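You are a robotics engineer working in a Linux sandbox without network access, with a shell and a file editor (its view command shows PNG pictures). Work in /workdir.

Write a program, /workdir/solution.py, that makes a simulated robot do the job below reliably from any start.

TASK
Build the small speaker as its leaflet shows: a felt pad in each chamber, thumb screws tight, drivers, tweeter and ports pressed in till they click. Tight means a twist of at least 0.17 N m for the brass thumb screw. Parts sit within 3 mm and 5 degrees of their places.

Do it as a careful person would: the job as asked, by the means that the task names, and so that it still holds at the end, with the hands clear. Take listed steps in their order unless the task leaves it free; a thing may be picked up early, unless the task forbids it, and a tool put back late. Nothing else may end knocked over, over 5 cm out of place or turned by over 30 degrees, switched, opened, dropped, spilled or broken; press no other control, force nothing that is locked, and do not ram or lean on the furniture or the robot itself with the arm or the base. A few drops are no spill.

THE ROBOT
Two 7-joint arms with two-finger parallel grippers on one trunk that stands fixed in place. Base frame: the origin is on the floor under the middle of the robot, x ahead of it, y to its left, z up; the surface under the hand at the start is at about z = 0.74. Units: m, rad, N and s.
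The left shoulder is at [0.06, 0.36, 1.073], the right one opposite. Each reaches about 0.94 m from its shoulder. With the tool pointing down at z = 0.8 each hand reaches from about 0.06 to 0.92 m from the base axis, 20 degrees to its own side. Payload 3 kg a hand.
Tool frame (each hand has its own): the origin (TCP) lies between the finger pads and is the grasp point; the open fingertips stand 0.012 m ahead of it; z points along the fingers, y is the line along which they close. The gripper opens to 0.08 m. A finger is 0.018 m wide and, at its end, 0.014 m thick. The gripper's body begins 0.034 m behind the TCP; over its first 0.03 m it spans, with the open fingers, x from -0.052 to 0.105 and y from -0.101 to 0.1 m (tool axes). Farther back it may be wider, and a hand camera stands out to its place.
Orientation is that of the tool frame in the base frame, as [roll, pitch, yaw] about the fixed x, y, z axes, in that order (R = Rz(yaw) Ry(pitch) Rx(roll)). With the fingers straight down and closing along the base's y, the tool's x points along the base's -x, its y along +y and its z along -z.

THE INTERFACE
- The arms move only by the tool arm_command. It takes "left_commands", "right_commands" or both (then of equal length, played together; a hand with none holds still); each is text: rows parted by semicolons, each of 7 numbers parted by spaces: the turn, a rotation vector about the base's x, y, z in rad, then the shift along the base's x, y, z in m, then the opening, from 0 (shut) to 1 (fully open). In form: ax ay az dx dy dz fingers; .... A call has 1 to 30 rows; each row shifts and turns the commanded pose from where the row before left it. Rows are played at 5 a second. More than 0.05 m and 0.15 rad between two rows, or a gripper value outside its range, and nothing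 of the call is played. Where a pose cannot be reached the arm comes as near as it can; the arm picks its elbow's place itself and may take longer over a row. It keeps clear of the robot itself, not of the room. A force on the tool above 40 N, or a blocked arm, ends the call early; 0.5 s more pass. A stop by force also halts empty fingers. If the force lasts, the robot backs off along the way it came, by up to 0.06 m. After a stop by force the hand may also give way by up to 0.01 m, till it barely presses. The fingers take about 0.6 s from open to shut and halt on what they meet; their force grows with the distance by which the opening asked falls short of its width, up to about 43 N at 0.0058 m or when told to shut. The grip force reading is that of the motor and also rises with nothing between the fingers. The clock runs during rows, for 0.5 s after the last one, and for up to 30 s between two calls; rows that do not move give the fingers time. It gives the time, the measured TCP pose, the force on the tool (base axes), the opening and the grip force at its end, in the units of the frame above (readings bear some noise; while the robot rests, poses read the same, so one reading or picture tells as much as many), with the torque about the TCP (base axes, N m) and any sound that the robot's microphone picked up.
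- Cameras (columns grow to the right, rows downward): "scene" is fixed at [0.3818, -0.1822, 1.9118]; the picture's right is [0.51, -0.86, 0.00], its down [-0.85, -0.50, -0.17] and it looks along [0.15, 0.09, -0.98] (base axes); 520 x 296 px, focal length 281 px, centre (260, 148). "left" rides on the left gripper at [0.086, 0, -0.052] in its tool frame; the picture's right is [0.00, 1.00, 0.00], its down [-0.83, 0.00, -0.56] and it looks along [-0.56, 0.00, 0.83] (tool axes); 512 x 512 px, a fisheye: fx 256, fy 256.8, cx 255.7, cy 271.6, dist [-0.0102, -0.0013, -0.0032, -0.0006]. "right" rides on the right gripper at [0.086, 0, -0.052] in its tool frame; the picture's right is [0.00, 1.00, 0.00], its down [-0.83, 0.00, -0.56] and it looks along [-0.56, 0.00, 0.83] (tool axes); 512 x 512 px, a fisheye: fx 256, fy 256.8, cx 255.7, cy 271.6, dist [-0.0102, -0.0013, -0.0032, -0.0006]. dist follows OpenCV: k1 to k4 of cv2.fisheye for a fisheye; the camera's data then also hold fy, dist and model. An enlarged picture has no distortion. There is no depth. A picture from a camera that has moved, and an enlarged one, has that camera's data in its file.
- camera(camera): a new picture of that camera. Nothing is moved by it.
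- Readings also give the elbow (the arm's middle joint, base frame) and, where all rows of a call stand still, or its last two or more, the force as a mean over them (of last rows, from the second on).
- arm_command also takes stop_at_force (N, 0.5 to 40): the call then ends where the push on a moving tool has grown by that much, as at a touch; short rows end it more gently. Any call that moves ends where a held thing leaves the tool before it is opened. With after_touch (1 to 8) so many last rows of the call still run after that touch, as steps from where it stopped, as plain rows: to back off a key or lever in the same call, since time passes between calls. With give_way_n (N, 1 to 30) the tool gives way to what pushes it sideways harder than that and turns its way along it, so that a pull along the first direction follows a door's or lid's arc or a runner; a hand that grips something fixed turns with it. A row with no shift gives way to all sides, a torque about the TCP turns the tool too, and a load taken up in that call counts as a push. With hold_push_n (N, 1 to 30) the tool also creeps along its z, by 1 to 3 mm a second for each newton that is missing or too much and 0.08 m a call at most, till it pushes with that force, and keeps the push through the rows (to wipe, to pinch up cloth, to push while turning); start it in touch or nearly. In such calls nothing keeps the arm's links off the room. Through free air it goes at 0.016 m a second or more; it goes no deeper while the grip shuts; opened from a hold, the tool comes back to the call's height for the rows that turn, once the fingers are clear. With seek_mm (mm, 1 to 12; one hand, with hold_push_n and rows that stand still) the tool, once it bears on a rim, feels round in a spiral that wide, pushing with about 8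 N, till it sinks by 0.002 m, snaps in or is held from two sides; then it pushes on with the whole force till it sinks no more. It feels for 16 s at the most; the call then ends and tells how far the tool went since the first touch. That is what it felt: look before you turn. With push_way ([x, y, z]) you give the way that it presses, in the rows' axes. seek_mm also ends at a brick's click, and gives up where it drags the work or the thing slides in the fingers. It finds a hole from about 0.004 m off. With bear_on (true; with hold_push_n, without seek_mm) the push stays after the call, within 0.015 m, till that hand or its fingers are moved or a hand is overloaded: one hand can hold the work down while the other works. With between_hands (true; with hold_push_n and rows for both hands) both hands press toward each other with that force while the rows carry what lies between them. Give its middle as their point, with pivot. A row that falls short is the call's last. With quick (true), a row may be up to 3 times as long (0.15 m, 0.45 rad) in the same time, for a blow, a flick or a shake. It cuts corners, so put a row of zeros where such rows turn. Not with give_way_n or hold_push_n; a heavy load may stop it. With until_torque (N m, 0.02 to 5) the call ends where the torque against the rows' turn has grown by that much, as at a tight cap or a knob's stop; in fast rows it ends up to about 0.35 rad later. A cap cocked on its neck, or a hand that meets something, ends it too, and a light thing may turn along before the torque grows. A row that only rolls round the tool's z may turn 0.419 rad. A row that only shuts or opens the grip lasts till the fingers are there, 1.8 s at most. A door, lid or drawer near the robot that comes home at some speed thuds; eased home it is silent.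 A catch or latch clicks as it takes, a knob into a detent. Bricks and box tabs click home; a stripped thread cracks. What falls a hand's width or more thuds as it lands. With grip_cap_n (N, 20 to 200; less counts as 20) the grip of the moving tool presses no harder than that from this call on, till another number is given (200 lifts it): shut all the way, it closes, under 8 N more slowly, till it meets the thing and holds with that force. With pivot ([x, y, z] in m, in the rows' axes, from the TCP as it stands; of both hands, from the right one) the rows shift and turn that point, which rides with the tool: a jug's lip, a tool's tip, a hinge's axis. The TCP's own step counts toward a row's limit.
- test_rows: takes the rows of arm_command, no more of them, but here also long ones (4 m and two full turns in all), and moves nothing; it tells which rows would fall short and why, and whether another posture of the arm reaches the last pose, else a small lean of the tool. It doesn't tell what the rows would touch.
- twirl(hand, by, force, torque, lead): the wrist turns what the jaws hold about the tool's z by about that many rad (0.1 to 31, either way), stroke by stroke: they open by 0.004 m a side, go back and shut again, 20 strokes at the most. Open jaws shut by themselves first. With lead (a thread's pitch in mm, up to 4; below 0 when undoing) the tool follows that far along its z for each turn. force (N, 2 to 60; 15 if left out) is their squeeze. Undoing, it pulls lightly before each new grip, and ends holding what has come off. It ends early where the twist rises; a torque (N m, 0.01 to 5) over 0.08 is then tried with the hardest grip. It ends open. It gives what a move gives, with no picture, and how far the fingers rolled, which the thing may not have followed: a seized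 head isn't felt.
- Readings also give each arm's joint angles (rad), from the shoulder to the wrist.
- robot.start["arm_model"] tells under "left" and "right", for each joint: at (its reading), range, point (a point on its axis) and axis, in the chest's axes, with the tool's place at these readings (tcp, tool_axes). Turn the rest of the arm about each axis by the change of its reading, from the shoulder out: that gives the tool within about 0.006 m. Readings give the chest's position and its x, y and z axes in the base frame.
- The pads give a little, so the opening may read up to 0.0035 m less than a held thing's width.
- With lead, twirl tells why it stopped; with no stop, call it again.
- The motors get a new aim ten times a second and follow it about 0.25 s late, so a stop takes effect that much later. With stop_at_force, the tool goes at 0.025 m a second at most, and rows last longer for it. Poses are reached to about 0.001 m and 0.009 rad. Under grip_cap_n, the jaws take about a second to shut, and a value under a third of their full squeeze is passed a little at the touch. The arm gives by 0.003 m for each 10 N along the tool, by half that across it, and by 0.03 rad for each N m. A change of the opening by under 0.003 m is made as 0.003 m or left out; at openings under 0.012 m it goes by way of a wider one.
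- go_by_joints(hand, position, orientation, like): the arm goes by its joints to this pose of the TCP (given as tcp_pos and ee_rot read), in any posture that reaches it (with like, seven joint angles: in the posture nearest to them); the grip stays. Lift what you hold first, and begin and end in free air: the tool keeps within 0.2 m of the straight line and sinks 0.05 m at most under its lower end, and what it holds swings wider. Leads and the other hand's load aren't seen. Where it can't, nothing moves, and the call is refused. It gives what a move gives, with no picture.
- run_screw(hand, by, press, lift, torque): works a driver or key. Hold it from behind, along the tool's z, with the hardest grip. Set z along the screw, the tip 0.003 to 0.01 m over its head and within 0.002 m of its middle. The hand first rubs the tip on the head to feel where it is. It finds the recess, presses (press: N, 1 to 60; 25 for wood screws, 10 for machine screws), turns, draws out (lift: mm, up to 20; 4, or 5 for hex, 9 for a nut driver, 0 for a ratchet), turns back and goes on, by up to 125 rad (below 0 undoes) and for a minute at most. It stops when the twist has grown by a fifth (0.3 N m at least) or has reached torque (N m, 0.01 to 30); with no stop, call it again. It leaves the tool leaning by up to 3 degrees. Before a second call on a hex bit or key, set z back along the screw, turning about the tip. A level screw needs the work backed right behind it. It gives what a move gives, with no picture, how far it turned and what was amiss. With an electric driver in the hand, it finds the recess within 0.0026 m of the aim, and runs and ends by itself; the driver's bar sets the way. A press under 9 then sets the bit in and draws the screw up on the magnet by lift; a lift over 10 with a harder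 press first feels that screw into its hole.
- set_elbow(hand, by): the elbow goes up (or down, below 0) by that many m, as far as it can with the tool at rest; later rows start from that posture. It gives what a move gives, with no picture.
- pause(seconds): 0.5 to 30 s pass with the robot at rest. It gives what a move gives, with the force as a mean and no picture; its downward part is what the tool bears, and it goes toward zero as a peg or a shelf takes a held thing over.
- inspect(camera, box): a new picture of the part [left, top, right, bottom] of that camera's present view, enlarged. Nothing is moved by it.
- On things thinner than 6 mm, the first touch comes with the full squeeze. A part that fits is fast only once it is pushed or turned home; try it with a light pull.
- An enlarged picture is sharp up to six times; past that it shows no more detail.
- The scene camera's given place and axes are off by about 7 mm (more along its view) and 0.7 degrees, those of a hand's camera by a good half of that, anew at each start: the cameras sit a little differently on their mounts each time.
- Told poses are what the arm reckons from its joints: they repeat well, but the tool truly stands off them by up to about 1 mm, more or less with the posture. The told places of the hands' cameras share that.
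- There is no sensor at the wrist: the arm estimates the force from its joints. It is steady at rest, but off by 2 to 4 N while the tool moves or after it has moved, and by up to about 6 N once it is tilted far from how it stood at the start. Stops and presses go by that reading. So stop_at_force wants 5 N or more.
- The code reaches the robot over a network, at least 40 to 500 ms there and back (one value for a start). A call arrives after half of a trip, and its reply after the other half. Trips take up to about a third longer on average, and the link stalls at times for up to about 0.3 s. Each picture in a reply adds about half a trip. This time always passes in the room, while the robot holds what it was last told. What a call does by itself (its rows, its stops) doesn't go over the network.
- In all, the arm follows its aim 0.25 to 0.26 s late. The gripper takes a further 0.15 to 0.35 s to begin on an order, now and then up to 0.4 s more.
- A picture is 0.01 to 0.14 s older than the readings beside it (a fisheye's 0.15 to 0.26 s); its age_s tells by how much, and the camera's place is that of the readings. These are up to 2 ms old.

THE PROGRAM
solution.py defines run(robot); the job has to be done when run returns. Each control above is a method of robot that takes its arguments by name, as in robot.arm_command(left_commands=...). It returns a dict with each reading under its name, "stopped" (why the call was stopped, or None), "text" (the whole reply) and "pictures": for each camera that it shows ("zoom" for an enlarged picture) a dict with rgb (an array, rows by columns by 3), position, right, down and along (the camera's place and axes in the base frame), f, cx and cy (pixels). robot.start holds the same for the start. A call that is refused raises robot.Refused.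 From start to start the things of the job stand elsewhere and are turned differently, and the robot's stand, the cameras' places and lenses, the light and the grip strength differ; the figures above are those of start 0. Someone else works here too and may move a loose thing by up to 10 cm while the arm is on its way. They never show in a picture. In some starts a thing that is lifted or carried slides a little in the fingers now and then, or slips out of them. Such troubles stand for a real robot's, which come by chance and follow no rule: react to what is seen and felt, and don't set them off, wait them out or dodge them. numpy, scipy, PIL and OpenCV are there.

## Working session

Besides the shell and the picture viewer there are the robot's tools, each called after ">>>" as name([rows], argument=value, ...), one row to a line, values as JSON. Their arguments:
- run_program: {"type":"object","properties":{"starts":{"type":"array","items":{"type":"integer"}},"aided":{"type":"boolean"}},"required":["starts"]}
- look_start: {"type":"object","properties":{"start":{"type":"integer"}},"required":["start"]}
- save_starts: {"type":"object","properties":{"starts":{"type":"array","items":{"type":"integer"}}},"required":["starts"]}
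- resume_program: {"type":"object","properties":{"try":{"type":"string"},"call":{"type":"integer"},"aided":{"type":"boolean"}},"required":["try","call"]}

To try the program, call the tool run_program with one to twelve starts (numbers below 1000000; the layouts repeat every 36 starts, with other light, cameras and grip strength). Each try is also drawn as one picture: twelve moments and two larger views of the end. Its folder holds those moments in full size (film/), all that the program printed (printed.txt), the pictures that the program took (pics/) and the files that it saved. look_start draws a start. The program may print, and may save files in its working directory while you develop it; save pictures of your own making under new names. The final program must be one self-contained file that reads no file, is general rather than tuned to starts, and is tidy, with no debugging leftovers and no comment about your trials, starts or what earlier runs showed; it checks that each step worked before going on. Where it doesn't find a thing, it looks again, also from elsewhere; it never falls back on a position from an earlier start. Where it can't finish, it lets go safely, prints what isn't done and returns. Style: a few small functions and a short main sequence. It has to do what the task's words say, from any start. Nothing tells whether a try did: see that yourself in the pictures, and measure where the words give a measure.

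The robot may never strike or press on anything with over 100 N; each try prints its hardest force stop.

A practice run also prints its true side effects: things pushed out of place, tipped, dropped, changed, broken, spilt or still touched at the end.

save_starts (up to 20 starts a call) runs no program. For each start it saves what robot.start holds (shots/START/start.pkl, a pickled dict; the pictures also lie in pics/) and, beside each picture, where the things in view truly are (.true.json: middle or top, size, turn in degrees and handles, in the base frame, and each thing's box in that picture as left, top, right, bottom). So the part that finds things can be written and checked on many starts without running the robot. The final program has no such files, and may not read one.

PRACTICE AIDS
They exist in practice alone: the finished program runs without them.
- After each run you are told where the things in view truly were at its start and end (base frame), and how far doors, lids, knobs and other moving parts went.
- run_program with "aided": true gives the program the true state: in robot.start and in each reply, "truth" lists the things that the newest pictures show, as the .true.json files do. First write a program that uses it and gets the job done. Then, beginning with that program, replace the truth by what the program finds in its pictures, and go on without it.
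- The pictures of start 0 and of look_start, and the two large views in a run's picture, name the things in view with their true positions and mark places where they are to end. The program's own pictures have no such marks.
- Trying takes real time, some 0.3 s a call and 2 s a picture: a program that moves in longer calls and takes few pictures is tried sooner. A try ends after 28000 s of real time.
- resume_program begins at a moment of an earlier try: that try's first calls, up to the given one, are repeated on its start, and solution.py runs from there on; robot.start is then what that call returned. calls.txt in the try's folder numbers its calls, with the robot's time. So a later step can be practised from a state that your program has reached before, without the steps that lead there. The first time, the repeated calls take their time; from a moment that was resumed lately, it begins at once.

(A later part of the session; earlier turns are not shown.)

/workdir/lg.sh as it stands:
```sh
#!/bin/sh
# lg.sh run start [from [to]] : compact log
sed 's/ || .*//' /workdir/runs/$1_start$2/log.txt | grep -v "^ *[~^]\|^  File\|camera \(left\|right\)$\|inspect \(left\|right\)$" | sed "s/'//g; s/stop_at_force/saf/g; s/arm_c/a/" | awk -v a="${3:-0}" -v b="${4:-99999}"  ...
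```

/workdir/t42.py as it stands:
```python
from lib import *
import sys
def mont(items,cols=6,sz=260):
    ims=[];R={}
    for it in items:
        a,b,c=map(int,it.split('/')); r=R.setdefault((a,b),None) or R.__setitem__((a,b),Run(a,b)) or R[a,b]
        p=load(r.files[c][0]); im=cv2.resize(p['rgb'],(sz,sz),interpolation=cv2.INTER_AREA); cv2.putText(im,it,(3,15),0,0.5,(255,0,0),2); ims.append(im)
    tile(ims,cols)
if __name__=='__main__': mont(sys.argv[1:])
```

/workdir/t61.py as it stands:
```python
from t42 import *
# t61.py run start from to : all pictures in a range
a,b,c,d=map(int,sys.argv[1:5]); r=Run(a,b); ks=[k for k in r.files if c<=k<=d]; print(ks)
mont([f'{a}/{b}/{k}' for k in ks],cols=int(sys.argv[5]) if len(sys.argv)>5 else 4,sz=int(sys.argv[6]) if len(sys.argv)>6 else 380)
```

>>> run_program(starts=[30,31,32,33,34,35,39,40,42,44,55,56], aided=false)

```text
start 30: the program ran to its end; ended at 2522 s after 651 calls; force stops 0; side effects: none; picture: runs/032_start30/film.png
truly, at the start (base frame, m): small speaker cabinet middle [0.542, 0.04, 0.79], turned 13.0 degrees; window brace middle [0.571, 0.247, 0.787], turned -110.0 degrees; window brace middle [0.62, 0.23, 0.787], turned -110.0 degrees; felt pad middle [0.746, 0.243, 0.75], turned 66.0 degrees; felt pad middle [0.732, 0.346, 0.75], turned -152.0 degrees; felt pad middle [0.838, 0.343, 0.75], turned 131.0 degrees; small baffle middle [0.8, -0.01, 0.768], turned -90.0 degrees; brass thumb screw middle [0.871, -0.312, 0.751], turned 132.0 degrees; brass thumb screw middle [0.855, -0.244, 0.751], turned 18.0 degrees; brass thumb screw middle [0.669, -0.208, 0.751], turned -72.0 degrees; brass thumb screw middle [0.516, -0.108, 0.751], turned 128.0 degrees; cone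 driver middle [0.53, -0.243, 0.762], turned 161.0 degrees; cone driver middle [0.565, -0.346, 0.762], turned 9.0 degrees; dome tweeter middle [0.684, -0.127, 0.753], turned -162.0 degrees; port tube middle [0.606, -0.425, 0.755], turned 1.0 degrees; port tube middle [0.678, -0.421, 0.755], turned -177.0 degrees
truly, at the end (base frame, m): small speaker cabinet middle [0.54, 0.039, 0.79], turned 15.0 degrees; small baffle middle [0.54, 0.038, 0.834], turned 15.0 degrees; brass thumb screw middle [0.424, -0.035, 0.839], turned -19.0 degrees; brass thumb screw middle [0.677, 0.033, 0.839], turned 86.0 degrees; brass thumb screw middle [0.656, 0.112, 0.839], turned 137.0 degrees; brass thumb screw middle [0.403, 0.044, 0.839], turned -86.0 degrees; cone driver middle [0.468, 0.019, 0.827], turned -1.0 degrees; cone driver middle [0.611, 0.057, 0.827], turned 39.0 degrees; dome tweeter middle [0.54, 0.038, 0.836], turned -162.0 degrees; port tube middle [0.417, 0.006, 0.824], turned -96.0 degrees; port tube middle [0.662, 0.071, 0.824], turned 18.0 degrees
Trying again, as the thumb screw slipped out.
The speaker is built.

start 31: the program ran to its end; ended at 2386 s after 677 calls; force stops 0; side effects: none; picture: runs/032_start31/film.png
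truly, at the start (base frame, m): small speaker cabinet middle [0.55, -0.001, 0.79], turned -76.0 degrees; window brace middle [0.536, 0.292, 0.787], turned -102.0 degrees; window brace middle [0.587, 0.282, 0.787], turned -102.0 degrees; felt pad middle [0.917, 0.316, 0.75], turned 0.0 degrees; felt pad middle [0.811, 0.387, 0.75], turned -1.0 degrees; felt pad middle [0.731, 0.289, 0.75], turned 139.0 degrees; small baffle middle [0.778, -0.003, 0.768], turned -95.0 degrees; brass thumb screw middle [0.374, -0.218, 0.751], turned -158.0 degrees; brass thumb screw middle [0.688, -0.195, 0.751], turned 66.0 degrees; brass thumb screw middle [0.5, -0.262, 0.751], turned -24.0 degrees; brass thumb screw middle [0.669, -0.398, 0.751], turned 165.0 degrees; cone driver middle [0.607, -0.253, 0.762], turned 2.0 degrees; cone driver middle [0.588, -0.386, 0.762], turned 95.0 degrees; dome tweeter middle [0.497, -0.401, 0.753], turned 22.0 degrees; port tube middle [0.835, -0.257, 0.755], turned -23.0 degrees; port tube middle [0.906, -0.35, 0.755], turned 13.0 degrees
truly, at the end (base frame, m): small speaker cabinet middle [0.537, 0.002, 0.79], turned -75.0 degrees; small baffle middle [0.537, 0.002, 0.834], turned -75.0 degrees; brass thumb screw middle [0.464, 0.118, 0.839], turned 153.0 degrees; brass thumb screw middle [0.611, -0.114, 0.839], turned 121.0 degrees; brass thumb screw middle [0.544, 0.139, 0.839], turned 152.0 degrees; brass thumb screw middle [0.531, -0.135, 0.839], turned 30.0 degrees; cone driver middle [0.518, 0.074, 0.827], turned 16.0 degrees; cone driver middle [0.556, -0.07, 0.827], turned 34.0 degrees; dome tweeter middle [0.537, 0.002, 0.836], turned -23.0 degrees; port tube middle [0.505, 0.125, 0.824], turned -104.0 degrees; port tube middle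 [0.57, -0.121, 0.824], turned 15.0 degrees
Trying again, as the port does not go into its seat.
Trying again, as the port is no longer there.
The speaker is built.

start 32: the program ran to its end; ended at 2251 s after 599 calls; force stops 0; side effects: none; picture: runs/032_start32/film.png
truly, at the start (base frame, m): small speaker cabinet middle [0.439, 0.095, 0.79], turned 178.0 degrees; window brace middle [0.469, 0.315, 0.787], turned -68.0 degrees; window brace middle [0.518, 0.334, 0.787], turned -68.0 degrees; felt pad middle [0.656, 0.321, 0.75], turned -102.0 degrees; felt pad middle [0.727, 0.415, 0.75], turned 16.0 degrees; felt pad middle [0.834, 0.361, 0.75], turned 180.0 degrees; small baffle middle [0.75, 0.04, 0.768], turned -87.0 degrees; brass thumb screw middle [0.827, -0.355, 0.751], turned 59.0 degrees; brass thumb screw middle [0.646, -0.086, 0.751], turned 13.0 degrees; brass thumb screw middle [0.545, -0.202, 0.751], turned 39.0 degrees; brass thumb screw middle [0.521, -0.327, 0.751], turned 99.0 degrees; cone driver middle [0.522, -0.115, 0.762], turned -177.0 degrees; cone driver middle [0.406, -0.338, 0.762], turned 112.0 degrees; dome tweeter middle [0.438, -0.109, 0.753], turned 60.0 degrees; port tube middle [0.557, -0.026, 0.755], turned 29.0 degrees; port tube middle [0.582, -0.37, 0.755], turned -81.0 degrees
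truly, at the end (base frame, m): small speaker cabinet middle [0.434, 0.098, 0.79], turned 180.0 degrees; small baffle middle [0.434, 0.098, 0.834], turned 180.0 degrees; brass thumb screw middle [0.565, 0.138, 0.839], turned 176.0 degrees; brass thumb screw middle [0.565, 0.056, 0.839], turned 83.0 degrees; brass thumb screw middle [0.303, 0.058, 0.839], turned -25.0 degrees; brass thumb screw middle [0.303, 0.14, 0.839], turned -108.0 degrees; cone driver middle [0.508, 0.097, 0.827], turned -178.0 degrees; cone driver middle [0.36, 0.098, 0.827], turned -68.0 degrees; dome tweeter middle [0.434, 0.098, 0.836], turned 59.0 degrees; port tube middle [0.561, 0.097, 0.824], turned -44.0 degrees; port tube middle [0.307, 0.098, 0.824], turned -90.0 degrees
Trying again, as the port slipped out.
The speaker is built.

start 33: the program ran to its end; ended at 2442 s after 634 calls; force stops 1, the hardest at 40 N; side effects: none; picture: runs/032_start33/film.png
truly, at the start (base frame, m): small speaker cabinet middle [0.493, 0.067, 0.79], turned 151.0 degrees; window brace middle [0.436, 0.293, 0.787], turned -79.0 degrees; window brace middle [0.487, 0.303, 0.787], turned -79.0 degrees; felt pad middle [0.821, 0.343, 0.75], turned -114.0 degrees; felt pad middle [0.594, 0.273, 0.75], turned 14.0 degrees; felt pad middle [0.769, 0.254, 0.75], turned -99.0 degrees; small baffle middle [0.75, 0.04, 0.768], turned -90.0 degrees; brass thumb screw middle [0.498, -0.323, 0.751], turned 27.0 degrees; brass thumb screw middle [0.887, -0.212, 0.751], turned -172.0 degrees; brass thumb screw middle [0.42, -0.115, 0.751], turned 94.0 degrees; brass thumb screw middle [0.594, -0.335, 0.751], turned -52.0 degrees; cone driver middle [0.844, -0.284, 0.762], turned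 -26.0 degrees; cone driver middle [0.386, -0.285, 0.762], turned -20.0 degrees; dome tweeter middle [0.606, -0.259, 0.753], turned 98.0 degrees; port tube middle [0.547, -0.122, 0.755], turned 105.0 degrees; port tube middle [0.538, -0.216, 0.755], turned 44.0 degrees
truly, at the end (base frame, m): small speaker cabinet middle [0.488, 0.067, 0.79], turned 150.0 degrees; small baffle middle [0.487, 0.066, 0.834], turned 150.0 degrees; brass thumb screw middle [0.395, 0.168, 0.839], turned -93.0 degrees; brass thumb screw middle [0.354, 0.097, 0.839], turned -78.0 degrees; brass thumb screw middle [0.622, 0.037, 0.839], turned 92.0 degrees; brass thumb screw middle [0.581, -0.034, 0.839], turned 46.0 degrees; cone driver middle [0.423, 0.103, 0.827], turned 169.0 degrees; cone driver middle [0.551, 0.029, 0.827], turned -48.0 degrees; dome tweeter middle [0.487, 0.066, 0.836], turned 98.0 degrees; port tube middle [0.597, 0.003, 0.824], turned -28.0 degrees; port tube middle [0.377, 0.13, 0.824], turned 104.0 degrees
Trying again, as the felt pad is no longer there.
Trying again, as no hand gets to the thumb screw.
Trying again, as no hand gets to the thumb screw.
Trying again, as no hand gets to the thumb screw.
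The speaker is built.

start 34: the program ran to its end; ended at 667 s after 170 calls; force stops 0; side effects: none; picture: runs/032_start34/film.png
truly, at the start (base frame, m): small speaker cabinet middle [0.588, 0.004, 0.79], turned -91.0 degrees; window brace middle [0.591, 0.355, 0.787], turned -77.0 degrees; window brace middle [0.642, 0.367, 0.787], turned -77.0 degrees; felt pad middle [0.433, 0.148, 0.75], turned -86.0 degrees; felt pad middle [0.744, 0.344, 0.75], turned -35.0 degrees; felt pad middle [0.361, 0.222, 0.75], turned -91.0 degrees; small baffle middle [0.752, 0.065, 0.768], turned -93.0 degrees; brass thumb screw middle [0.412, -0.103, 0.751], turned -58.0 degrees; brass thumb screw middle [0.483, -0.319, 0.751], turned -27.0 degrees; brass thumb screw middle [0.773, -0.131, 0.751], turned 58.0 degrees; brass thumb screw middle [0.323, -0.068, 0.751], turned 22.0 degrees; cone driver middle [0.533, -0.217, 0.762], turned 176.0 degrees; cone driver middle [0.592, -0.313, 0.762], turned 101.0 degrees; dome tweeter middle [0.658, -0.405, 0.753], turned 103.0 degrees; port tube middle [0.356, -0.257, 0.755], turned -153.0 degrees; port tube middle [0.838, -0.243, 0.755], turned -1.0 degrees
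truly, at the end (base frame, m): small speaker cabinet middle [0.588, 0.004, 0.79], turned -91.0 degrees; window brace middle [0.715, 0.066, 0.778], turned -1.0 degrees; window brace middle [0.589, 0.043, 0.787], turned -1.0 degrees; felt pad middle [0.433, 0.148, 0.75], turned -86.0 degrees; felt pad middle [0.744, 0.344, 0.75], turned -35.0 degrees; felt pad middle [0.361, 0.222, 0.75], turned -91.0 degrees; small baffle middle [0.752, 0.065, 0.768], turned -93.0 degrees; brass thumb screw middle [0.412, -0.103, 0.751], turned -58.0 degrees; brass thumb screw middle [0.483, -0.319, 0.751], turned -27.0 degrees; brass thumb screw middle [0.773, -0.131, 0.751], turned 58.0 degrees; brass thumb screw middle [0.323, -0.068, 0.751], turned 22.0 degrees; cone driver middle [0.533, -0.217, 0.762], turned 176.0 degrees; cone driver middle [0.592, -0.313, 0.762], turned 101.0 degrees; dome tweeter middle [0.658, -0.405, 0.753], turned 103.0 degrees; port tube middle [0.356, -0.257, 0.755], turned -153.0 degrees; port tube middle [0.838, -0.243, 0.755], turned -1.0 degrees
Trying again, as the brace slipped out.
Trying again, as no hand gets to the brace.
Trying again, as no hand gets to the brace.
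Trying again, as no hand gets to the brace.
Trying again, as no hand gets to the brace.
Trying again, as no hand gets to the brace.
Trying again, as no hand gets to the brace.
Trying again, as no hand gets to the brace.
ABORT

start 35: the program ran to its end; ended at 2355 s after 629 calls; force stops 1, the hardest at 40 N; side effects: none; picture: runs/032_start35/film.png
truly, at the start (base frame, m): small speaker cabinet middle [0.436, -0.001, 0.79], turned -1.0 degrees; window brace middle [0.506, 0.282, 0.787], turned -90.0 degrees; window brace middle [0.558, 0.282, 0.787], turned -90.0 degrees; felt pad middle [0.676, 0.232, 0.75], turned -49.0 degrees; felt pad middle [0.632, 0.357, 0.75], turned -80.0 degrees; felt pad middle [0.755, 0.335, 0.75], turned 5.0 degrees; small baffle middle [0.752, 0.014, 0.768], turned -89.0 degrees; brass thumb screw middle [0.801, -0.295, 0.751], turned -179.0 degrees; brass thumb screw middle [0.678, -0.42, 0.751], turned -6.0 degrees; brass thumb screw middle [0.651, -0.02, 0.751], turned -169.0 degrees; brass thumb screw middle [0.646, -0.109, 0.751], turned 45.0 degrees; cone driver middle [0.545, -0.127, 0.762], turned 83.0 degrees; cone driver middle [0.557, -0.268, 0.762], turned -101.0 degrees; dome tweeter middle [0.59, -0.379, 0.753], turned 169.0 degrees; port tube middle [0.656, -0.223, 0.754], turned -20.0 degrees; port tube middle [0.368, -0.137, 0.755], turned 120.0 degrees
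truly, at the end (base frame, m): small speaker cabinet middle [0.432, -0.014, 0.79], turned -3.0 degrees; small baffle middle [0.432, -0.013, 0.834], turned 177.0 degrees; brass thumb screw middle [0.565, 0.02, 0.839], turned 108.0 degrees; brass thumb screw middle [0.303, 0.034, 0.839], turned -89.0 degrees; brass thumb screw middle [0.299, -0.048, 0.839], turned -60.0 degrees; brass thumb screw middle [0.56, -0.062, 0.839], turned 74.0 degrees; cone driver middle [0.506, -0.017, 0.827], turned -13.0 degrees; cone driver middle [0.358, -0.009, 0.827], turned 91.0 degrees; dome tweeter middle [0.432, -0.013, 0.836], turned 165.0 degrees; port tube middle [0.559, -0.02, 0.824], turned 42.0 degrees; port tube middle [0.305, -0.006, 0.824], turned -25.0 degrees
The speaker is built.

start 39: the program ran to its end; ended at 2349 s after 628 calls; force stops 0; side effects: none; picture: runs/032_start39/film.png
truly, at the start (base frame, m): small speaker cabinet middle [0.507, 0.142, 0.79], turned 2.0 degrees; window brace middle [0.496, 0.369, 0.787], turned -118.0 degrees; window brace middle [0.542, 0.345, 0.787], turned -118.0 degrees; felt pad middle [0.7, 0.407, 0.75], turned -94.0 degrees; felt pad middle [0.735, 0.249, 0.75], turned 15.0 degrees; felt pad middle [0.802, 0.343, 0.75], turned 17.0 degrees; small baffle middle [0.754, 0.03, 0.768], turned -89.0 degrees; brass thumb screw middle [0.56, -0.052, 0.751], turned 157.0 degrees; brass thumb screw middle [0.407, -0.019, 0.751], turned -68.0 degrees; brass thumb screw middle [0.619, -0.094, 0.751], turned 104.0 degrees; brass thumb screw middle [0.795, -0.16, 0.751], turned -167.0 degrees; cone driver middle [0.41, -0.144, 0.762], turned 72.0 degrees; cone driver middle [0.469, -0.401, 0.762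], turned -87.0 degrees; dome tweeter middle [0.568, -0.314, 0.753], turned 51.0 degrees; port tube middle [0.642, -0.017, 0.755], turned -22.0 degrees; port tube middle [0.862, -0.214, 0.755], turned 3.0 degrees
truly, at the end (base frame, m): small speaker cabinet middle [0.497, 0.138, 0.79], turned 6.0 degrees; small baffle middle [0.497, 0.137, 0.834], turned 6.0 degrees; brass thumb screw middle [0.363, 0.164, 0.839], turned -101.0 degrees; brass thumb screw middle [0.632, 0.111, 0.839], turned 101.0 degrees; brass thumb screw middle [0.372, 0.083, 0.839], turned -59.0 degrees; brass thumb screw middle [0.623, 0.193, 0.839], turned 114.0 degrees; cone driver middle [0.571, 0.145, 0.827], turned 79.0 degrees; cone driver middle [0.424, 0.129, 0.827], turned 130.0 degrees; dome tweeter middle [0.497, 0.137, 0.836], turned 57.0 degrees; port tube middle [0.371, 0.123, 0.824], turned -25.0 degrees; port tube middle [0.623, 0.151, 0.824], turned 22.0 degrees
Trying again, as the port does not go into its seat.
The speaker is built.

start 40: the program ran to its end; ended at 2369 s after 614 calls; force stops 0; side effects: none; picture: runs/032_start40/film.png
truly, at the start (base frame, m): small speaker cabinet middle [0.596, 0.073, 0.79], turned -89.0 degrees; window brace middle [0.502, 0.322, 0.787], turned -86.0 degrees; window brace middle [0.554, 0.326, 0.787], turned -86.0 degrees; felt pad middle [0.408, 0.002, 0.75], turned 175.0 degrees; felt pad middle [0.895, 0.314, 0.75], turned -74.0 degrees; felt pad middle [0.747, 0.312, 0.75], turned -124.0 degrees; small baffle middle [0.75, 0.04, 0.768], turned -90.0 degrees; brass thumb screw middle [0.556, -0.269, 0.751], turned -6.0 degrees; brass thumb screw middle [0.636, -0.238, 0.751], turned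 172.0 degrees; brass thumb screw middle [0.321, -0.253, 0.751], turned -67.0 degrees; brass thumb screw middle [0.708, -0.146, 0.751], turned -27.0 degrees; cone driver middle [0.473, -0.211, 0.762], turned -144.0 degrees; cone driver middle [0.701, -0.455, 0.762], turned -9.0 degrees; dome tweeter middle [0.567, -0.163, 0.753], turned -3.0 degrees; port tube middle [0.463, -0.373, 0.755], turned -130.0 degrees; port tube middle [0.797, -0.171, 0.755], turned 81.0 degrees
truly, at the end (base frame, m): small speaker cabinet middle [0.586, 0.074, 0.79], turned -87.0 degrees; small baffle middle [0.586, 0.074, 0.834], turned 94.0 degrees; brass thumb screw middle [0.537, 0.202, 0.839], turned -177.0 degrees; brass thumb screw middle [0.619, 0.207, 0.839], turned 172.0 degrees; brass thumb screw middle [0.635, -0.054, 0.839], turned 38.0 degrees; brass thumb screw middle [0.553, -0.059, 0.839], turned -55.0 degrees; cone driver middle [0.59, 0.0, 0.827], turned 160.0 degrees; cone driver middle [0.581, 0.148, 0.827], turned 131.0 degrees; dome tweeter middle [0.586, 0.074, 0.836], turned -136.0 degrees; port tube middle [0.578, 0.201, 0.824], turned -23.0 degrees; port tube middle [0.594, -0.053, 0.824], turned -86.0 degrees
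Trying again, as the thumb screw is no longer there.
Trying again, as the grip on the thumb screw failed.
The speaker is built.

start 42: the program ran to its end; ended at 2328 s after 612 calls; force stops 0; side effects: none; picture: runs/032_start42/film.png
truly, at the start (base frame, m): small speaker cabinet middle [0.449, 0.057, 0.79], turned 134.0 degrees; window brace middle [0.535, 0.327, 0.787], turned -77.0 degrees; window brace middle [0.586, 0.339, 0.787], turned -77.0 degrees; felt pad middle [0.869, 0.346, 0.75], turned -161.0 degrees; felt pad middle [0.763, 0.433, 0.75], turned 65.0 degrees; felt pad middle [0.725, 0.308, 0.75], turned 119.0 degrees; small baffle middle [0.75, 0.04, 0.768], turned -90.0 degrees; brass thumb screw middle [0.65, -0.053, 0.751], turned 156.0 degrees; brass thumb screw middle [0.643, -0.156, 0.751], turned 53.0 degrees; brass thumb screw middle [0.475, -0.188, 0.751], turned -13.0 degrees; brass thumb screw middle [0.719, -0.444, 0.751], turned 15.0 degrees; cone driver middle [0.553, -0.212, 0.762], turned 104.0 degrees; cone driver middle [0.442, -0.326, 0.762], turned 110.0 degrees; dome tweeter middle [0.545, -0.425, 0.753], turned 99.0 degrees; port tube middle [0.848, -0.231, 0.755], turned -2.0 degrees; port tube middle [0.544, -0.332, 0.755], turned -103.0 degrees
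truly, at the end (base frame, m): small speaker cabinet middle [0.444, 0.053, 0.79], turned 134.0 degrees; small baffle middle [0.444, 0.053, 0.834], turned -46.0 degrees; brass thumb screw middle [0.324, 0.119, 0.839], turned -48.0 degrees; brass thumb screw middle [0.383, 0.176, 0.839], turned -158.0 degrees; brass thumb screw middle [0.565, -0.013, 0.839], turned 62.0 degrees; brass thumb screw middle [0.506, -0.07, 0.839], turned 94.0 degrees; cone driver middle [0.496, -0.001, 0.827], turned 73.0 degrees; cone driver middle [0.393, 0.106, 0.827], turned -116.0 degrees; dome tweeter middle [0.444, 0.053, 0.836], turned 83.0 degrees; port tube middle [0.356, 0.144, 0.824], turned 47.0 degrees; port tube middle [0.532, -0.039, 0.824], turned -61.0 degrees
Trying again, as the thumb screw is no longer there.
Trying again, as the right elbow has no room.
The speaker is built.

start 44: the program ran to its end; ended at 2176 s after 565 calls; force stops 0; side effects: none; picture: runs/032_start44/film.png
truly, at the start (base frame, m): small speaker cabinet middle [0.49, 0.104, 0.79], turned -2.0 degrees; window brace middle [0.415, 0.315, 0.787], turned -85.0 degrees; window brace middle [0.467, 0.319, 0.787], turned -85.0 degrees; felt pad middle [0.725, 0.213, 0.75], turned 117.0 degrees; felt pad middle [0.633, 0.381, 0.75], turned -107.0 degrees; felt pad middle [0.799, 0.35, 0.75], turned 86.0 degrees; small baffle middle [0.747, 0.0, 0.768], turned -95.0 degrees; brass thumb screw middle [0.882, -0.328, 0.751], turned -31.0 degrees; brass thumb screw middle [0.506, -0.01, 0.751], turned 40.0 degrees; brass thumb screw middle [0.57, -0.336, 0.751], turned -179.0 degrees; brass thumb screw middle [0.501, -0.093, 0.751], turned 159.0 degrees; cone driver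 middle [0.428, -0.091, 0.762], turned -90.0 degrees; cone driver middle [0.384, -0.297, 0.762], turned -129.0 degrees; dome tweeter middle [0.543, -0.467, 0.753], turned -23.0 degrees; port tube middle [0.564, -0.131, 0.755], turned -133.0 degrees; port tube middle [0.798, -0.249, 0.754], turned -12.0 degrees
truly, at the end (base frame, m): small speaker cabinet middle [0.485, 0.105, 0.79], turned 1.0 degrees; small baffle middle [0.486, 0.105, 0.834], turned 1.0 degrees; brass thumb screw middle [0.616, 0.148, 0.839], turned 123.0 degrees; brass thumb screw middle [0.355, 0.062, 0.839], turned -48.0 degrees; brass thumb screw middle [0.354, 0.144, 0.839], turned -89.0 degrees; brass thumb screw middle [0.617, 0.066, 0.839], turned 88.0 degrees; cone driver middle [0.56, 0.106, 0.827], turned -92.0 degrees; cone driver middle [0.412, 0.104, 0.827], turned 52.0 degrees; dome tweeter middle [0.486, 0.105, 0.836], turned 38.0 degrees; port tube middle [0.613, 0.107, 0.824], turned -45.0 degrees; port tube middle [0.359, 0.103, 0.824], turned 62.0 degrees
Trying again, as the felt pad slipped out.
The speaker is built.

start 55: the program ran to its end; ended at 2279 s after 656 calls; force stops 0; side effects: none; picture: runs/032_start55/film.png
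truly, at the start (base frame, m): small speaker cabinet middle [0.583, 0.049, 0.79], turned -88.0 degrees; window brace middle [0.55, 0.358, 0.787], turned -93.0 degrees; window brace middle [0.602, 0.356, 0.787], turned -93.0 degrees; felt pad middle [0.412, 0.306, 0.75], turned 150.0 degrees; felt pad middle [0.755, 0.369, 0.75], turned -80.0 degrees; felt pad middle [0.757, 0.28, 0.75], turned 178.0 degrees; small baffle middle [0.749, 0.023, 0.768], turned -93.0 degrees; brass thumb screw middle [0.739, -0.226, 0.759], turned 172.0 degrees; brass thumb screw middle [0.488, -0.321, 0.751], turned 143.0 degrees; brass thumb screw middle [0.842, -0.227, 0.751], turned -98.0 degrees; brass thumb screw middle [0.7, -0.412, 0.751], turned -167.0 degrees; cone driver middle [0.399, -0.263, 0.762], turned 151.0 degrees; cone driver middle [0.348, -0.056, 0.762], turned -167.0 degrees; dome tweeter middle [0.625, -0.198, 0.753], turned -116.0 degrees; port tube middle [0.44, -0.156, 0.755], turned 148.0 degrees; port tube middle [0.509, -0.397, 0.755], turned -111.0 degrees
truly, at the end (base frame, m): small speaker cabinet middle [0.572, 0.049, 0.79], turned -89.0 degrees; small baffle middle [0.572, 0.049, 0.834], turned 91.0 degrees; brass thumb screw middle [0.61, 0.181, 0.839], turned 86.0 degrees; brass thumb screw middle [0.533, -0.083, 0.839], turned 24.0 degrees; brass thumb screw middle [0.615, -0.081, 0.839], turned 56.0 degrees; brass thumb screw middle [0.528, 0.179, 0.839], turned 159.0 degrees; cone driver middle [0.571, 0.123, 0.827], turned -133.0 degrees; cone driver middle [0.573, -0.025, 0.827], turned 133.0 degrees; dome tweeter middle [0.572, 0.049, 0.836], turned 173.0 degrees; port tube middle [0.57, 0.176, 0.824], turned 1.0 degrees; port tube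 middle [0.574, -0.078, 0.824], turned -28.0 degrees
Trying again, as the baffle is not in its seat.
Trying again, as the baffle may need only finishing.
Trying again, as the baffle is not in its seat.
Trying again, as the baffle is stuck.
Trying again, as the thumb screw does not go into its seat.
Trying again, as the port slipped out.
The speaker is built.

start 56: the program ran to its end; ended at 2291 s after 599 calls; force stops 1, the hardest at 40 N; side effects: none; picture: runs/032_start56/film.png
truly, at the start (base frame, m): small speaker cabinet middle [0.482, 0.022, 0.79], turned 21.0 degrees; window brace middle [0.439, 0.351, 0.787], turned -110.0 degrees; window brace middle [0.488, 0.334, 0.787], turned -110.0 degrees; felt pad middle [0.731, 0.332, 0.75], turned 177.0 degrees; felt pad middle [0.637, 0.38, 0.75], turned 42.0 degrees; felt pad middle [0.801, 0.42, 0.75], turned 155.0 degrees; small baffle middle [0.742, 0.042, 0.768], turned -89.0 degrees; brass thumb screw middle [0.595, -0.311, 0.751], turned -12.0 degrees; brass thumb screw middle [0.724, -0.148, 0.751], turned -18.0 degrees; brass thumb screw middle [0.477, -0.159, 0.751], turned 166.0 degrees; brass thumb screw middle [0.944, -0.269, 0.751], turned 88.0 degrees; cone driver middle [0.367, -0.174, 0.762], turned 2.0 degrees; cone driver middle [0.467, -0.248, 0.762], turned -112.0 degrees; dome tweeter middle [0.468, -0.369, 0.753], turned -86.0 degrees; port tube middle [0.632, -0.182, 0.754], turned -166.0 degrees; port tube middle [0.833, -0.355, 0.755], turned 22.0 degrees
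truly, at the end (base frame, m): small speaker cabinet middle [0.471, 0.037, 0.79], turned 18.0 degrees; small baffle middle [0.472, 0.038, 0.834], turned 18.0 degrees; brass thumb screw middle [0.334, 0.035, 0.839], turned -79.0 degrees; brass thumb screw middle [0.583, 0.117, 0.839], turned 136.0 degrees; brass thumb screw middle [0.608, 0.039, 0.839], turned 96.0 degrees; brass thumb screw middle [0.36, -0.043, 0.839], turned -20.0 degrees; cone driver middle [0.402, 0.014, 0.827], turned 157.0 degrees; cone driver middle [0.542, 0.061, 0.827], turned -94.0 degrees; dome tweeter middle [0.472, 0.038, 0.836], turned -82.0 degrees; port tube middle [0.592, 0.078, 0.824], turned 33.0 degrees; port tube middle [0.351, -0.002, 0.824], turned -133.0 degrees
The speaker is built.
```

```bash
cd /workdir && cat lq.sh && W=200 ./lq.sh 032 34 | sed -n '/===== brace (1/,$p' | head -70
```

```text
#!/bin/sh
# quiet log: without plain moves
/workdir/lg.sh "$@" | grep -v "^  #[0-9]* a[0-9]* [^{[]*\[[^]]*\] F\[[^]]*\] w[0-9.]* q7 [-0-9.]* *$" | grep -v "^> check_load\|^< sight\|^> free_h\|^> insert\|^    \|^< grasp" | sed 's/ turned \[[^]]*\]//; s/true tilt/tt/'
> fetch ===== brace (1 to go) after call 81
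> survey 
< find_speaker 3s True [0.5883 0.005  0.8395] yaw 88.9 tilt 0
< search 21s brace 0.71 [0.716 0.105 0.779] t90 | 0.52 [0.629 0.298 0.744] t90 | 0.49 [0.527 0.066 0.925] t0 | 0.48 [0.619 0.351 0.744] t90 | 0.48 [ 0.676 -0.222  0.769] t90 | 0.46 [ 0.627 -0.062  0.7
< search 8s brace 0.61 [0.718 0.104 0.767] t90 | 0.40 [ 0.74  -0.01   0.779] t90 | 0.39 [0.627 0.044 0.924] t0 | 0.38 [0.633 0.002 0.909] t0 | 0.36 [0.738 0.03  0.779] t90 | 0.34 [0.631 0.054 0.745] t
< locate 37s [0.7178 0.1036 0.7673] yaw 178.5 tilt 90 
< plan 0s NONE
> drag 
!! drag: no hand gets to the brace
> fetch ===== brace (1 to go) after call 107
< search 6s brace 0.81 [0.717 0.106 0.779] t90 | 0.55 [0.661 0.386 0.745] t90 | 0.48 [0.631 0.299 0.744] t90 | 0.36 [0.633 0.376 0.771] t90 | 0.34 [0.705 0.047 0.859] t0 | 0.34 [0.743 0.191 0.779] t90
< find_speaker 3s True [0.5881 0.0051 0.8397] yaw 88.8 tilt 0
< search 5s brace 0.51 [0.634 0.135 0.745] t90 | 0.41 [0.593 0.093 0.834] t12 | 0.40 [ 0.592 -0.056  0.825] t0 | 0.40 [0.567 0.14  0.745] t90 | 0.35 [ 0.613 -0.032  0.91 ] t0 | 0.34 [ 0.627 -0.064  0.
< search 3s brace 0.56 [0.661 0.386 0.744] t90 | 0.35 [0.633 0.378 0.772] t90 | 0.33 [0.631 0.299 0.745] t90 | 0.28 [0.594 0.388 0.851] t0 | 0.26 [0.606 0.404 0.745] t90 | 0.26 [0.63  0.431 0.771] t90
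< locate 21s [0.6608 0.3863 0.7444] yaw 103.4 tilt 90 
< plan 0s NONE
> drag 
!! drag: no hand gets to the brace
> fetch ===== brace (1 to go) after call 126
< search 6s brace 0.40 [ 0.604 -0.076  0.829] t90 | 0.39 [ 0.655 -0.08   0.829] t90 | 0.33 [ 0.68  -0.227  0.769] t90 | 0.32 [ 0.633 -0.138  0.903] t8 | 0.26 [ 0.701 -0.237  0.85 ] t0 | 0.26 [ 0.745 -
< search 6s brace 0.61 [0.717 0.104 0.767] t90 | 0.37 [ 0.738 -0.01   0.779] t90 | 0.36 [0.631 0.053 0.744] t90 | 0.36 [0.738 0.029 0.779] t90 | 0.30 [0.762 0.083 0.767] t90 | 0.29 [ 0.589 -0.008  0.8
< locate 15s [0.7174 0.1038 0.7673] yaw 178.7 tilt 90 
< plan 0s NONE
> drag 
!! drag: no hand gets to the brace
> fetch ===== brace (1 to go) after call 143
< search 4s brace 0.63 [0.661 0.386 0.744] t90 | 0.37 [0.634 0.376 0.772] t90 | 0.31 [0.606 0.404 0.745] t90 | 0.31 [0.631 0.299 0.744] t90 | 0.26 [0.601 0.382 0.852] t0 | 0.24 [0.609 0.342 0.852] t0
< locate 5s [0.6609 0.3863 0.7444] yaw 103.3 tilt 90 
< plan 1s NONE
> drag 
!! drag: no hand gets to the brace
> fetch ===== brace (1 to go) after call 150
< search 8s brace 0.66 [0.713 0.106 0.779] t90 | 0.46 [ 0.633 -0.     0.91 ] t0 | 0.40 [0.605 0.007 0.925] t0 | 0.38 [ 0.739 -0.01   0.779] t90 | 0.36 [0.738 0.03  0.779] t90 | 0.31 [ 0.589 -0.014  0.
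< locate 10s [0.7133 0.1058 0.779 ] yaw 178.8 tilt 90 
< plan 1s NONE
> drag 
!! drag: no hand gets to the brace
> fetch ===== brace (1 to go) after call 157
< search 3s brace 0.58 [0.661 0.386 0.744] t90 | 0.35 [0.634 0.376 0.772] t90 | 0.34 [0.632 0.299 0.744] t90 | 0.30 [0.606 0.405 0.745] t90 | 0.25 [0.604 0.365 0.852] t0 | 0.19 [0.645 0.372 0.825] t0
< locate 5s [0.661  0.3863 0.7445] yaw 103.4 tilt 90 
< plan 0s NONE
> drag 
!! drag: no hand gets to the brace
> fetch ===== brace (1 to go) after call 164
< search 7s brace 0.69 [0.714 0.106 0.779] t90 | 0.39 [0.631 0.007 0.91 ] t0 | 0.38 [0.605 0.053 0.913] t19 | 0.35 [ 0.738 -0.01   0.779] t90 | 0.35 [0.738 0.029 0.779] t90 | 0.34 [0.752 0.104 0.776] 
< locate 9s [0.7135 0.1056 0.7789] yaw 178.4 tilt 90 
< plan 0s NONE
> drag 
!! drag: no hand gets to the brace
```

View /workdir/runs/032_start34/film.png

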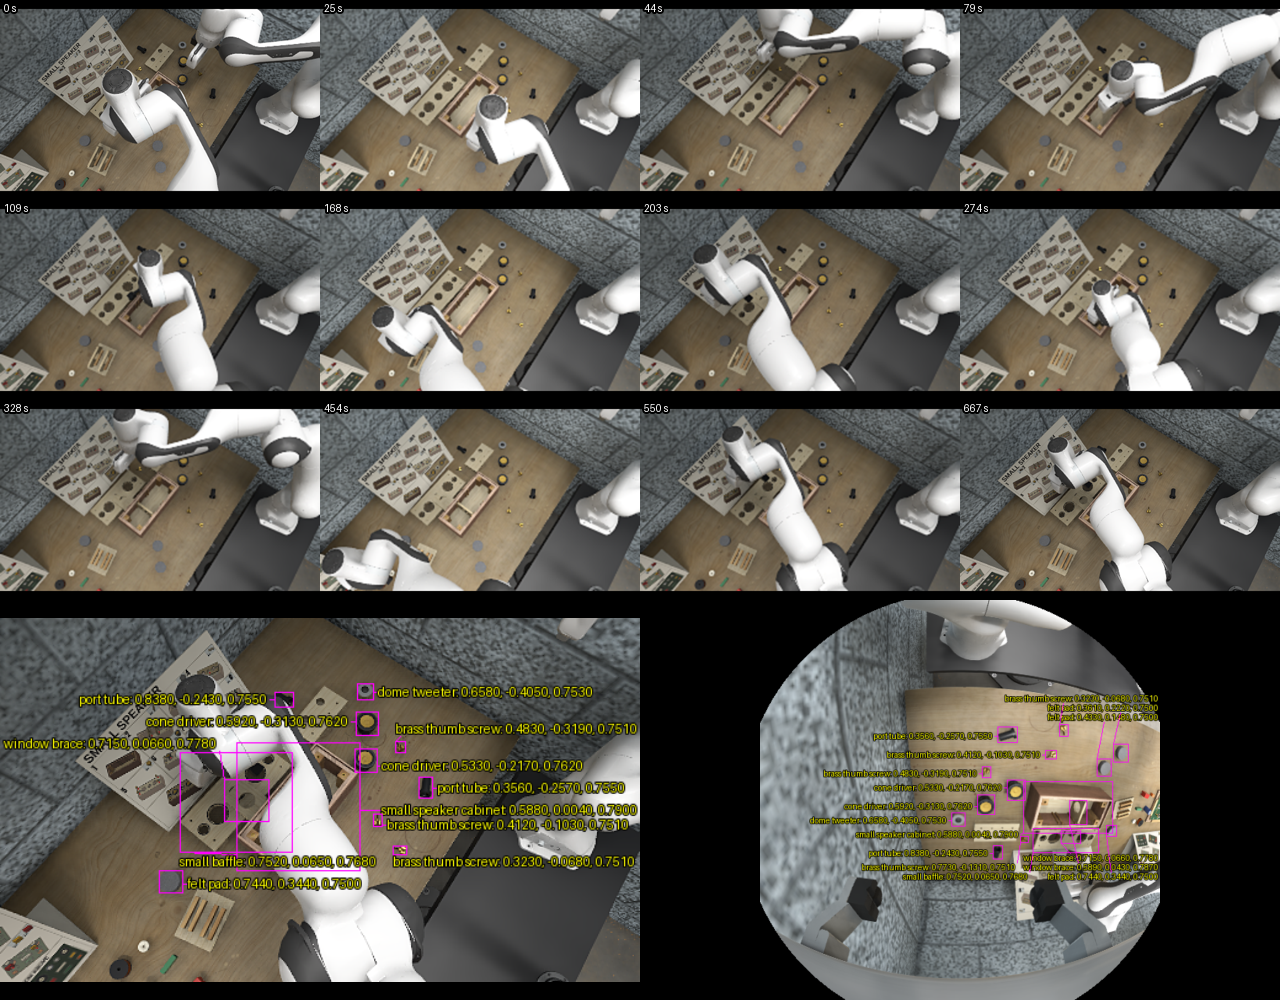

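```bash
cd /workdir && W=220 ./lg.sh 032 34 | sed -n '/===== brace (1/,$p' | head -3; grep -n "=====" runs/032_start34/log.txt | head -4; W=220 ./lg.sh 032 34 | sed -n '/after call 6[0-9]/,/after call 81/p' | tail -32; python t61.py 32 34 100 107 3 500
```

```text
> fetch ===== brace (1 to go) after call 81
> survey 
  #82 a19 t291.2 L p[0.4109,0.4001,1.0294] F[-0.2,-1.5,0.0] w0.0 q7 0.072  
45:> fetch ===== brace (2 to go) after call 35
69:> fetch ===== brace (2 to go) after call 50
117:> fetch ===== brace (1 to go) after call 81
153:> fetch ===== brace (1 to go) after call 107
[102, 104, 106]
```

View /workdir/m.png

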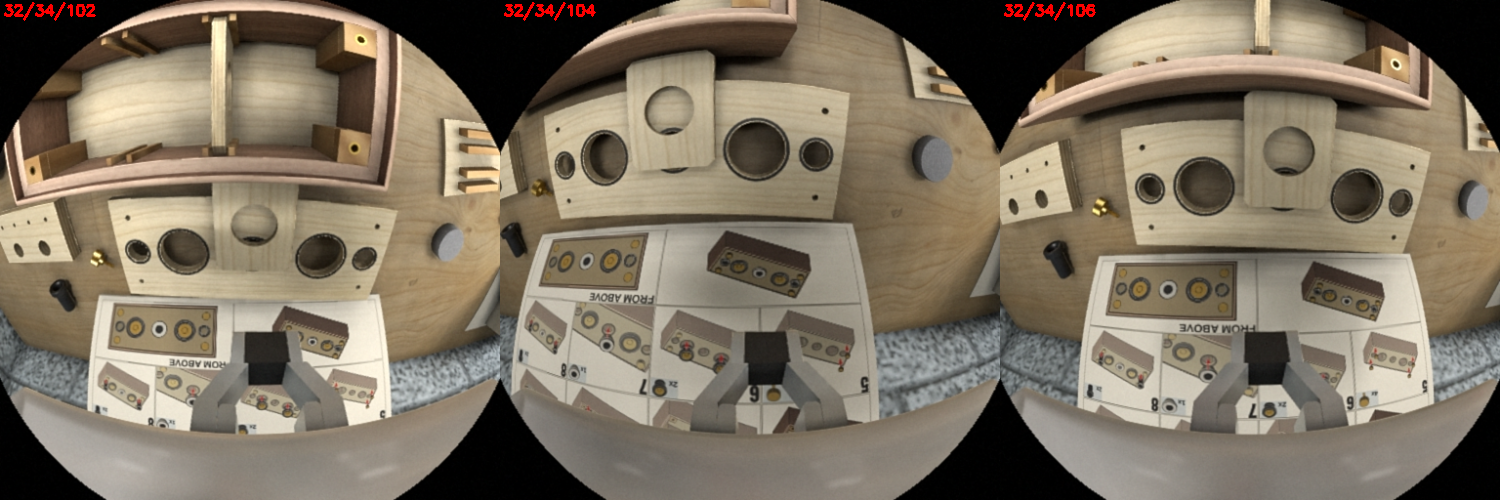

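```bash
cd /workdir && W=210 ./lq.sh 032 55 | sed -n '/===== baffle/,/===== thumb/p' | grep -v "^  #[0-9]* \(camera\|inspect\)" | head -70
```

```text
> fetch ===== baffle (1 to go) after call 149
< search 7s baffle 1.06 [0.749 0.022 0.774] t0 | 0.20 [ 0.757 -0.061  0.752] t0 | 0.05 [0.653 0.053 0.837] t0 | 0.01 [ 0.652 -0.049  0.837] t0
< locate 9s [0.7486 0.0225 0.7741] yaw -93.3 tilt 0 
< plan 1s left final True w 0.034 lean 5 cam -3
  fit pick baffle merit 0.96 moved [-0.4  0.4  0.3] 
  #161 a10 t440.7 L p[0.7502,0.0551,0.7747] F[0.4,3.5,-1.1] w0.0456 q7 -2.546 {saf: 8} 
  #163 a11 t444.9 L p[0.7507,0.0551,0.8048] F[1.4,-0.1,-4.1] w0.0341 q7 -2.55 {saf: 15} 
< in_hand 0s merit 0.99 moved [-0.  -4.1 -0.2] turned 0
< check_load 0s True held [0.0001 0.0302 0.0001] z [ 0.079 -0.009 -0.997] 
  #170 a8 t459.4 L p[0.5835,0.0176,0.8456] F[0.2,1.0,-1.7] w0.0342 q7 0.538 {saf: 8} [stopped in row 6 (left hand): TOUCH]
  #171 a8 t461.6 L p[0.5836,0.0176,0.8452] F[-3.8,3.4,5.4] w0.0342 q7 0.538 {hold_push_n: 8,push_way: [0,0,-1]} 
< lower 0s True part [0.5824 0.0496 0.8451] target [0.5813 0.0484 0.8404]
> finished [0. 0. 0.]
< find_speaker 3s True [0.5815 0.0492 0.8403] yaw 92.2 tilt 0
  fit hover baffle merit 0.38 moved [ 0.1 -0.   0.2] 
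  #181 a11 t481.5 L p[0.5824,0.0815,0.8606] F[0.1,1.6,-1.0] w0.0 q7 0.463 {saf: 6} [stopped in row 7 (left hand): TOUCH]
< finished 5s False
> fetch ===== baffle (1 to go) after call 182
< find_speaker 5s False [0.5831 0.0502 0.8404] yaw 91.8 tilt 0
< search 7s baffle 0.80 [0.581 0.049 0.846] t2 | 0.24 [0.575 0.197 0.851] t0 | 0.17 [0.743 0.037 0.774] t0 | 0.15 [ 0.471 -0.084  0.752] t0 | 0.12 [ 0.521 -0.058  0.838] t0
< locate 13s [0.5813 0.0493 0.8459] yaw 92.4 tilt 2 
< plan 1s left final True w 0.034 lean 2 cam -178
!! fetch: the baffle may need only finishing
> finished [0. 0. 0.]
< find_speaker 4s True [0.5819 0.0494 0.8405] yaw 91.9 tilt 0
  fit hover baffle merit 0.38 moved [0.  0.3 0.3] 
  #197 a11 t525.4 L p[0.581,0.0809,0.8609] F[-0.9,0.6,-1.4] w0.0 q7 0.461 {saf: 6} [stopped in row 6 (left hand): TOUCH]
< finished 6s False
> fetch ===== baffle (1 to go) after call 198
< find_speaker 6s False [0.5831 0.0496 0.8404] yaw 91.9 tilt 0
< search 8s baffle 0.69 [0.581 0.05  0.846] t2 | 0.22 [0.575 0.197 0.852] t0 | 0.16 [0.743 0.038 0.774] t0 | 0.13 [ 0.486 -0.061  0.752] t0 | 0.06 [ 0.583 -0.088  0.837] t0
< locate 16s [0.5812 0.0497 0.8461] yaw 92.3 tilt 2 
< plan 1s left final True w 0.034 lean 2 cam 2
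  fit pick baffle merit 0.98 moved [-0.5  0.   0.3] 
  #208 a10 t562.0 L p[0.5796,0.0798,0.8476] F[0.2,0.9,-0.9] w0.0464 q7 -2.363 {saf: 8} 
  #210 a11 t565.1 L p[0.5797,0.0805,0.8501] F[-1.2,2.8,-2.8] w0.0338 q7 -2.36 {saf: 5.5} [stopped in row 3 (left hand): TOUCH]
  #211 a2 t566.1 L p[0.5794,0.0804,0.849] F[0.2,1.0,-4.2] w0.0338 q7 -2.361 {saf: 8} 
!! fetch: the baffle is stuck
> finished [0. 0. 0.]
  fit hover baffle merit 0.88 moved [-0.1  0.  -0. ] 
  #218 a11 t577.2 L p[0.5784,0.079,0.8528] F[-1.1,1.7,-0.5] w0.0 q7 -2.429 {saf: 6} [stopped in row 9 (left hand): TOUCH]
  #219 a10 t579.8 L p[0.5783,0.079,0.8527] F[-4.2,3.3,8.3] w0.0 q7 -2.426 {hold_push_n: 10} 
< finished 2s True
> fetch ===== thumb screw (4 to go) after call 219
```

```bash
cd /workdir && W=210 ./lq.sh 032 33 | grep -B9 -A3 "no hand gets" | grep -v "^  #[0-9]* \(camera\|inspect\)" | head -60; grep -h "felt merit" runs/032_*/log.txt | cut -c1-70 | awk '{print $6,$8,$9,$10,$11}' | paste - - - | column -t | head -14
```

```text
  #193 a11 t516.5 L p[0.4644,0.084,0.8517] F[-1.9,-1.3,0.1] w0.0 q7 1.792 {saf: 6} [stopped in row 10 (left hand): TOUCH]
  #194 a10 t519.0 L p[0.4645,0.0841,0.8517] F[-4.8,1.1,9.8] w0.0 q7 1.794 {hold_push_n: 10} 
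< finished 2s True
> fetch ===== thumb screw (4 to go) after call 194
< search 8s thumb screw 0.97 [ 0.905 -0.21   0.75 ] t90 | 0.95 [ 0.42  -0.131  0.75 ] t90 | 0.91 [ 0.584 -0.322  0.75 ] t90 | 0.85 [ 0.483 -0.33   0.75 ] t90 | 0.55 [ 0.842 -0.28   0.788] t63 | 0.42 [ 0.375 -0.
< search 2s thumb screw 1.10 [ 0.903 -0.209  0.75 ] t90 | 0.62 [ 0.824 -0.277  0.805] t73
< locate 11s [ 0.9034 -0.2093  0.7505] yaw 0.1 tilt 90 
< plan 12s NONE
> drag 
!! drag: no hand gets to the thumb screw
> fetch ===== thumb screw (4 to go) after call 204
< search 2s thumb screw 1.04 [ 0.422 -0.131  0.75 ] t90 | -0.10 [0.392 0.122 0.851] t90 | -0.89 [0.562 0.016 0.85 ] t0
< locate 4s [ 0.4215 -0.1306  0.7505] yaw -90.0 tilt 90 
--
> fetch ===== thumb screw (1 to go) after call 336
> go_by_joints right [-1.079 -1.007  0.417  2.171  0.372  1.916 -0.714] -> [-0.2477 -0.8012  0.0725  2.2259  0.0527  1.7154 -0.1892]
  #340 go_by t1450.4 R p[0.3203,-0.4,1.3012] F[-0.4,0.2,1.3] w0.0252 q7 -0.457  
  #341 go_by t1452.0 R p[0.3466,-0.3944,1.2818] F[-0.5,-1.4,1.1] w0.0252 q7 -0.195  
< search 4s thumb screw 1.03 [ 0.903 -0.209  0.75 ] t90 | 0.61 [ 0.831 -0.283  0.802] t60
< search 3s thumb screw 1.11 [ 0.903 -0.21   0.75 ] t90 | 0.63 [ 0.824 -0.279  0.806] t72
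< locate 12s [ 0.903  -0.21    0.7505] yaw 0.0 tilt 90 
< plan 20s NONE
> drag 
!! drag: no hand gets to the thumb screw
> fetch ===== thumb screw (1 to go) after call 354
< search 3s thumb screw 1.13 [ 0.903 -0.21   0.75 ] t90 | 0.62 [ 0.824 -0.28   0.805] t71
< locate 5s [ 0.9029 -0.2097  0.7505] yaw 0.1 tilt 90 
< plan 19s NONE
> drag 
!! drag: no hand gets to the thumb screw
> fetch ===== thumb screw (1 to go) after call 361
< search 3s thumb screw 1.12 [ 0.903 -0.21   0.75 ] t90 | 0.62 [ 0.822 -0.279  0.809] t70
< locate 4s [ 0.9029 -0.2103  0.7505] yaw 41.9 tilt 90 bash: column: command not found
```

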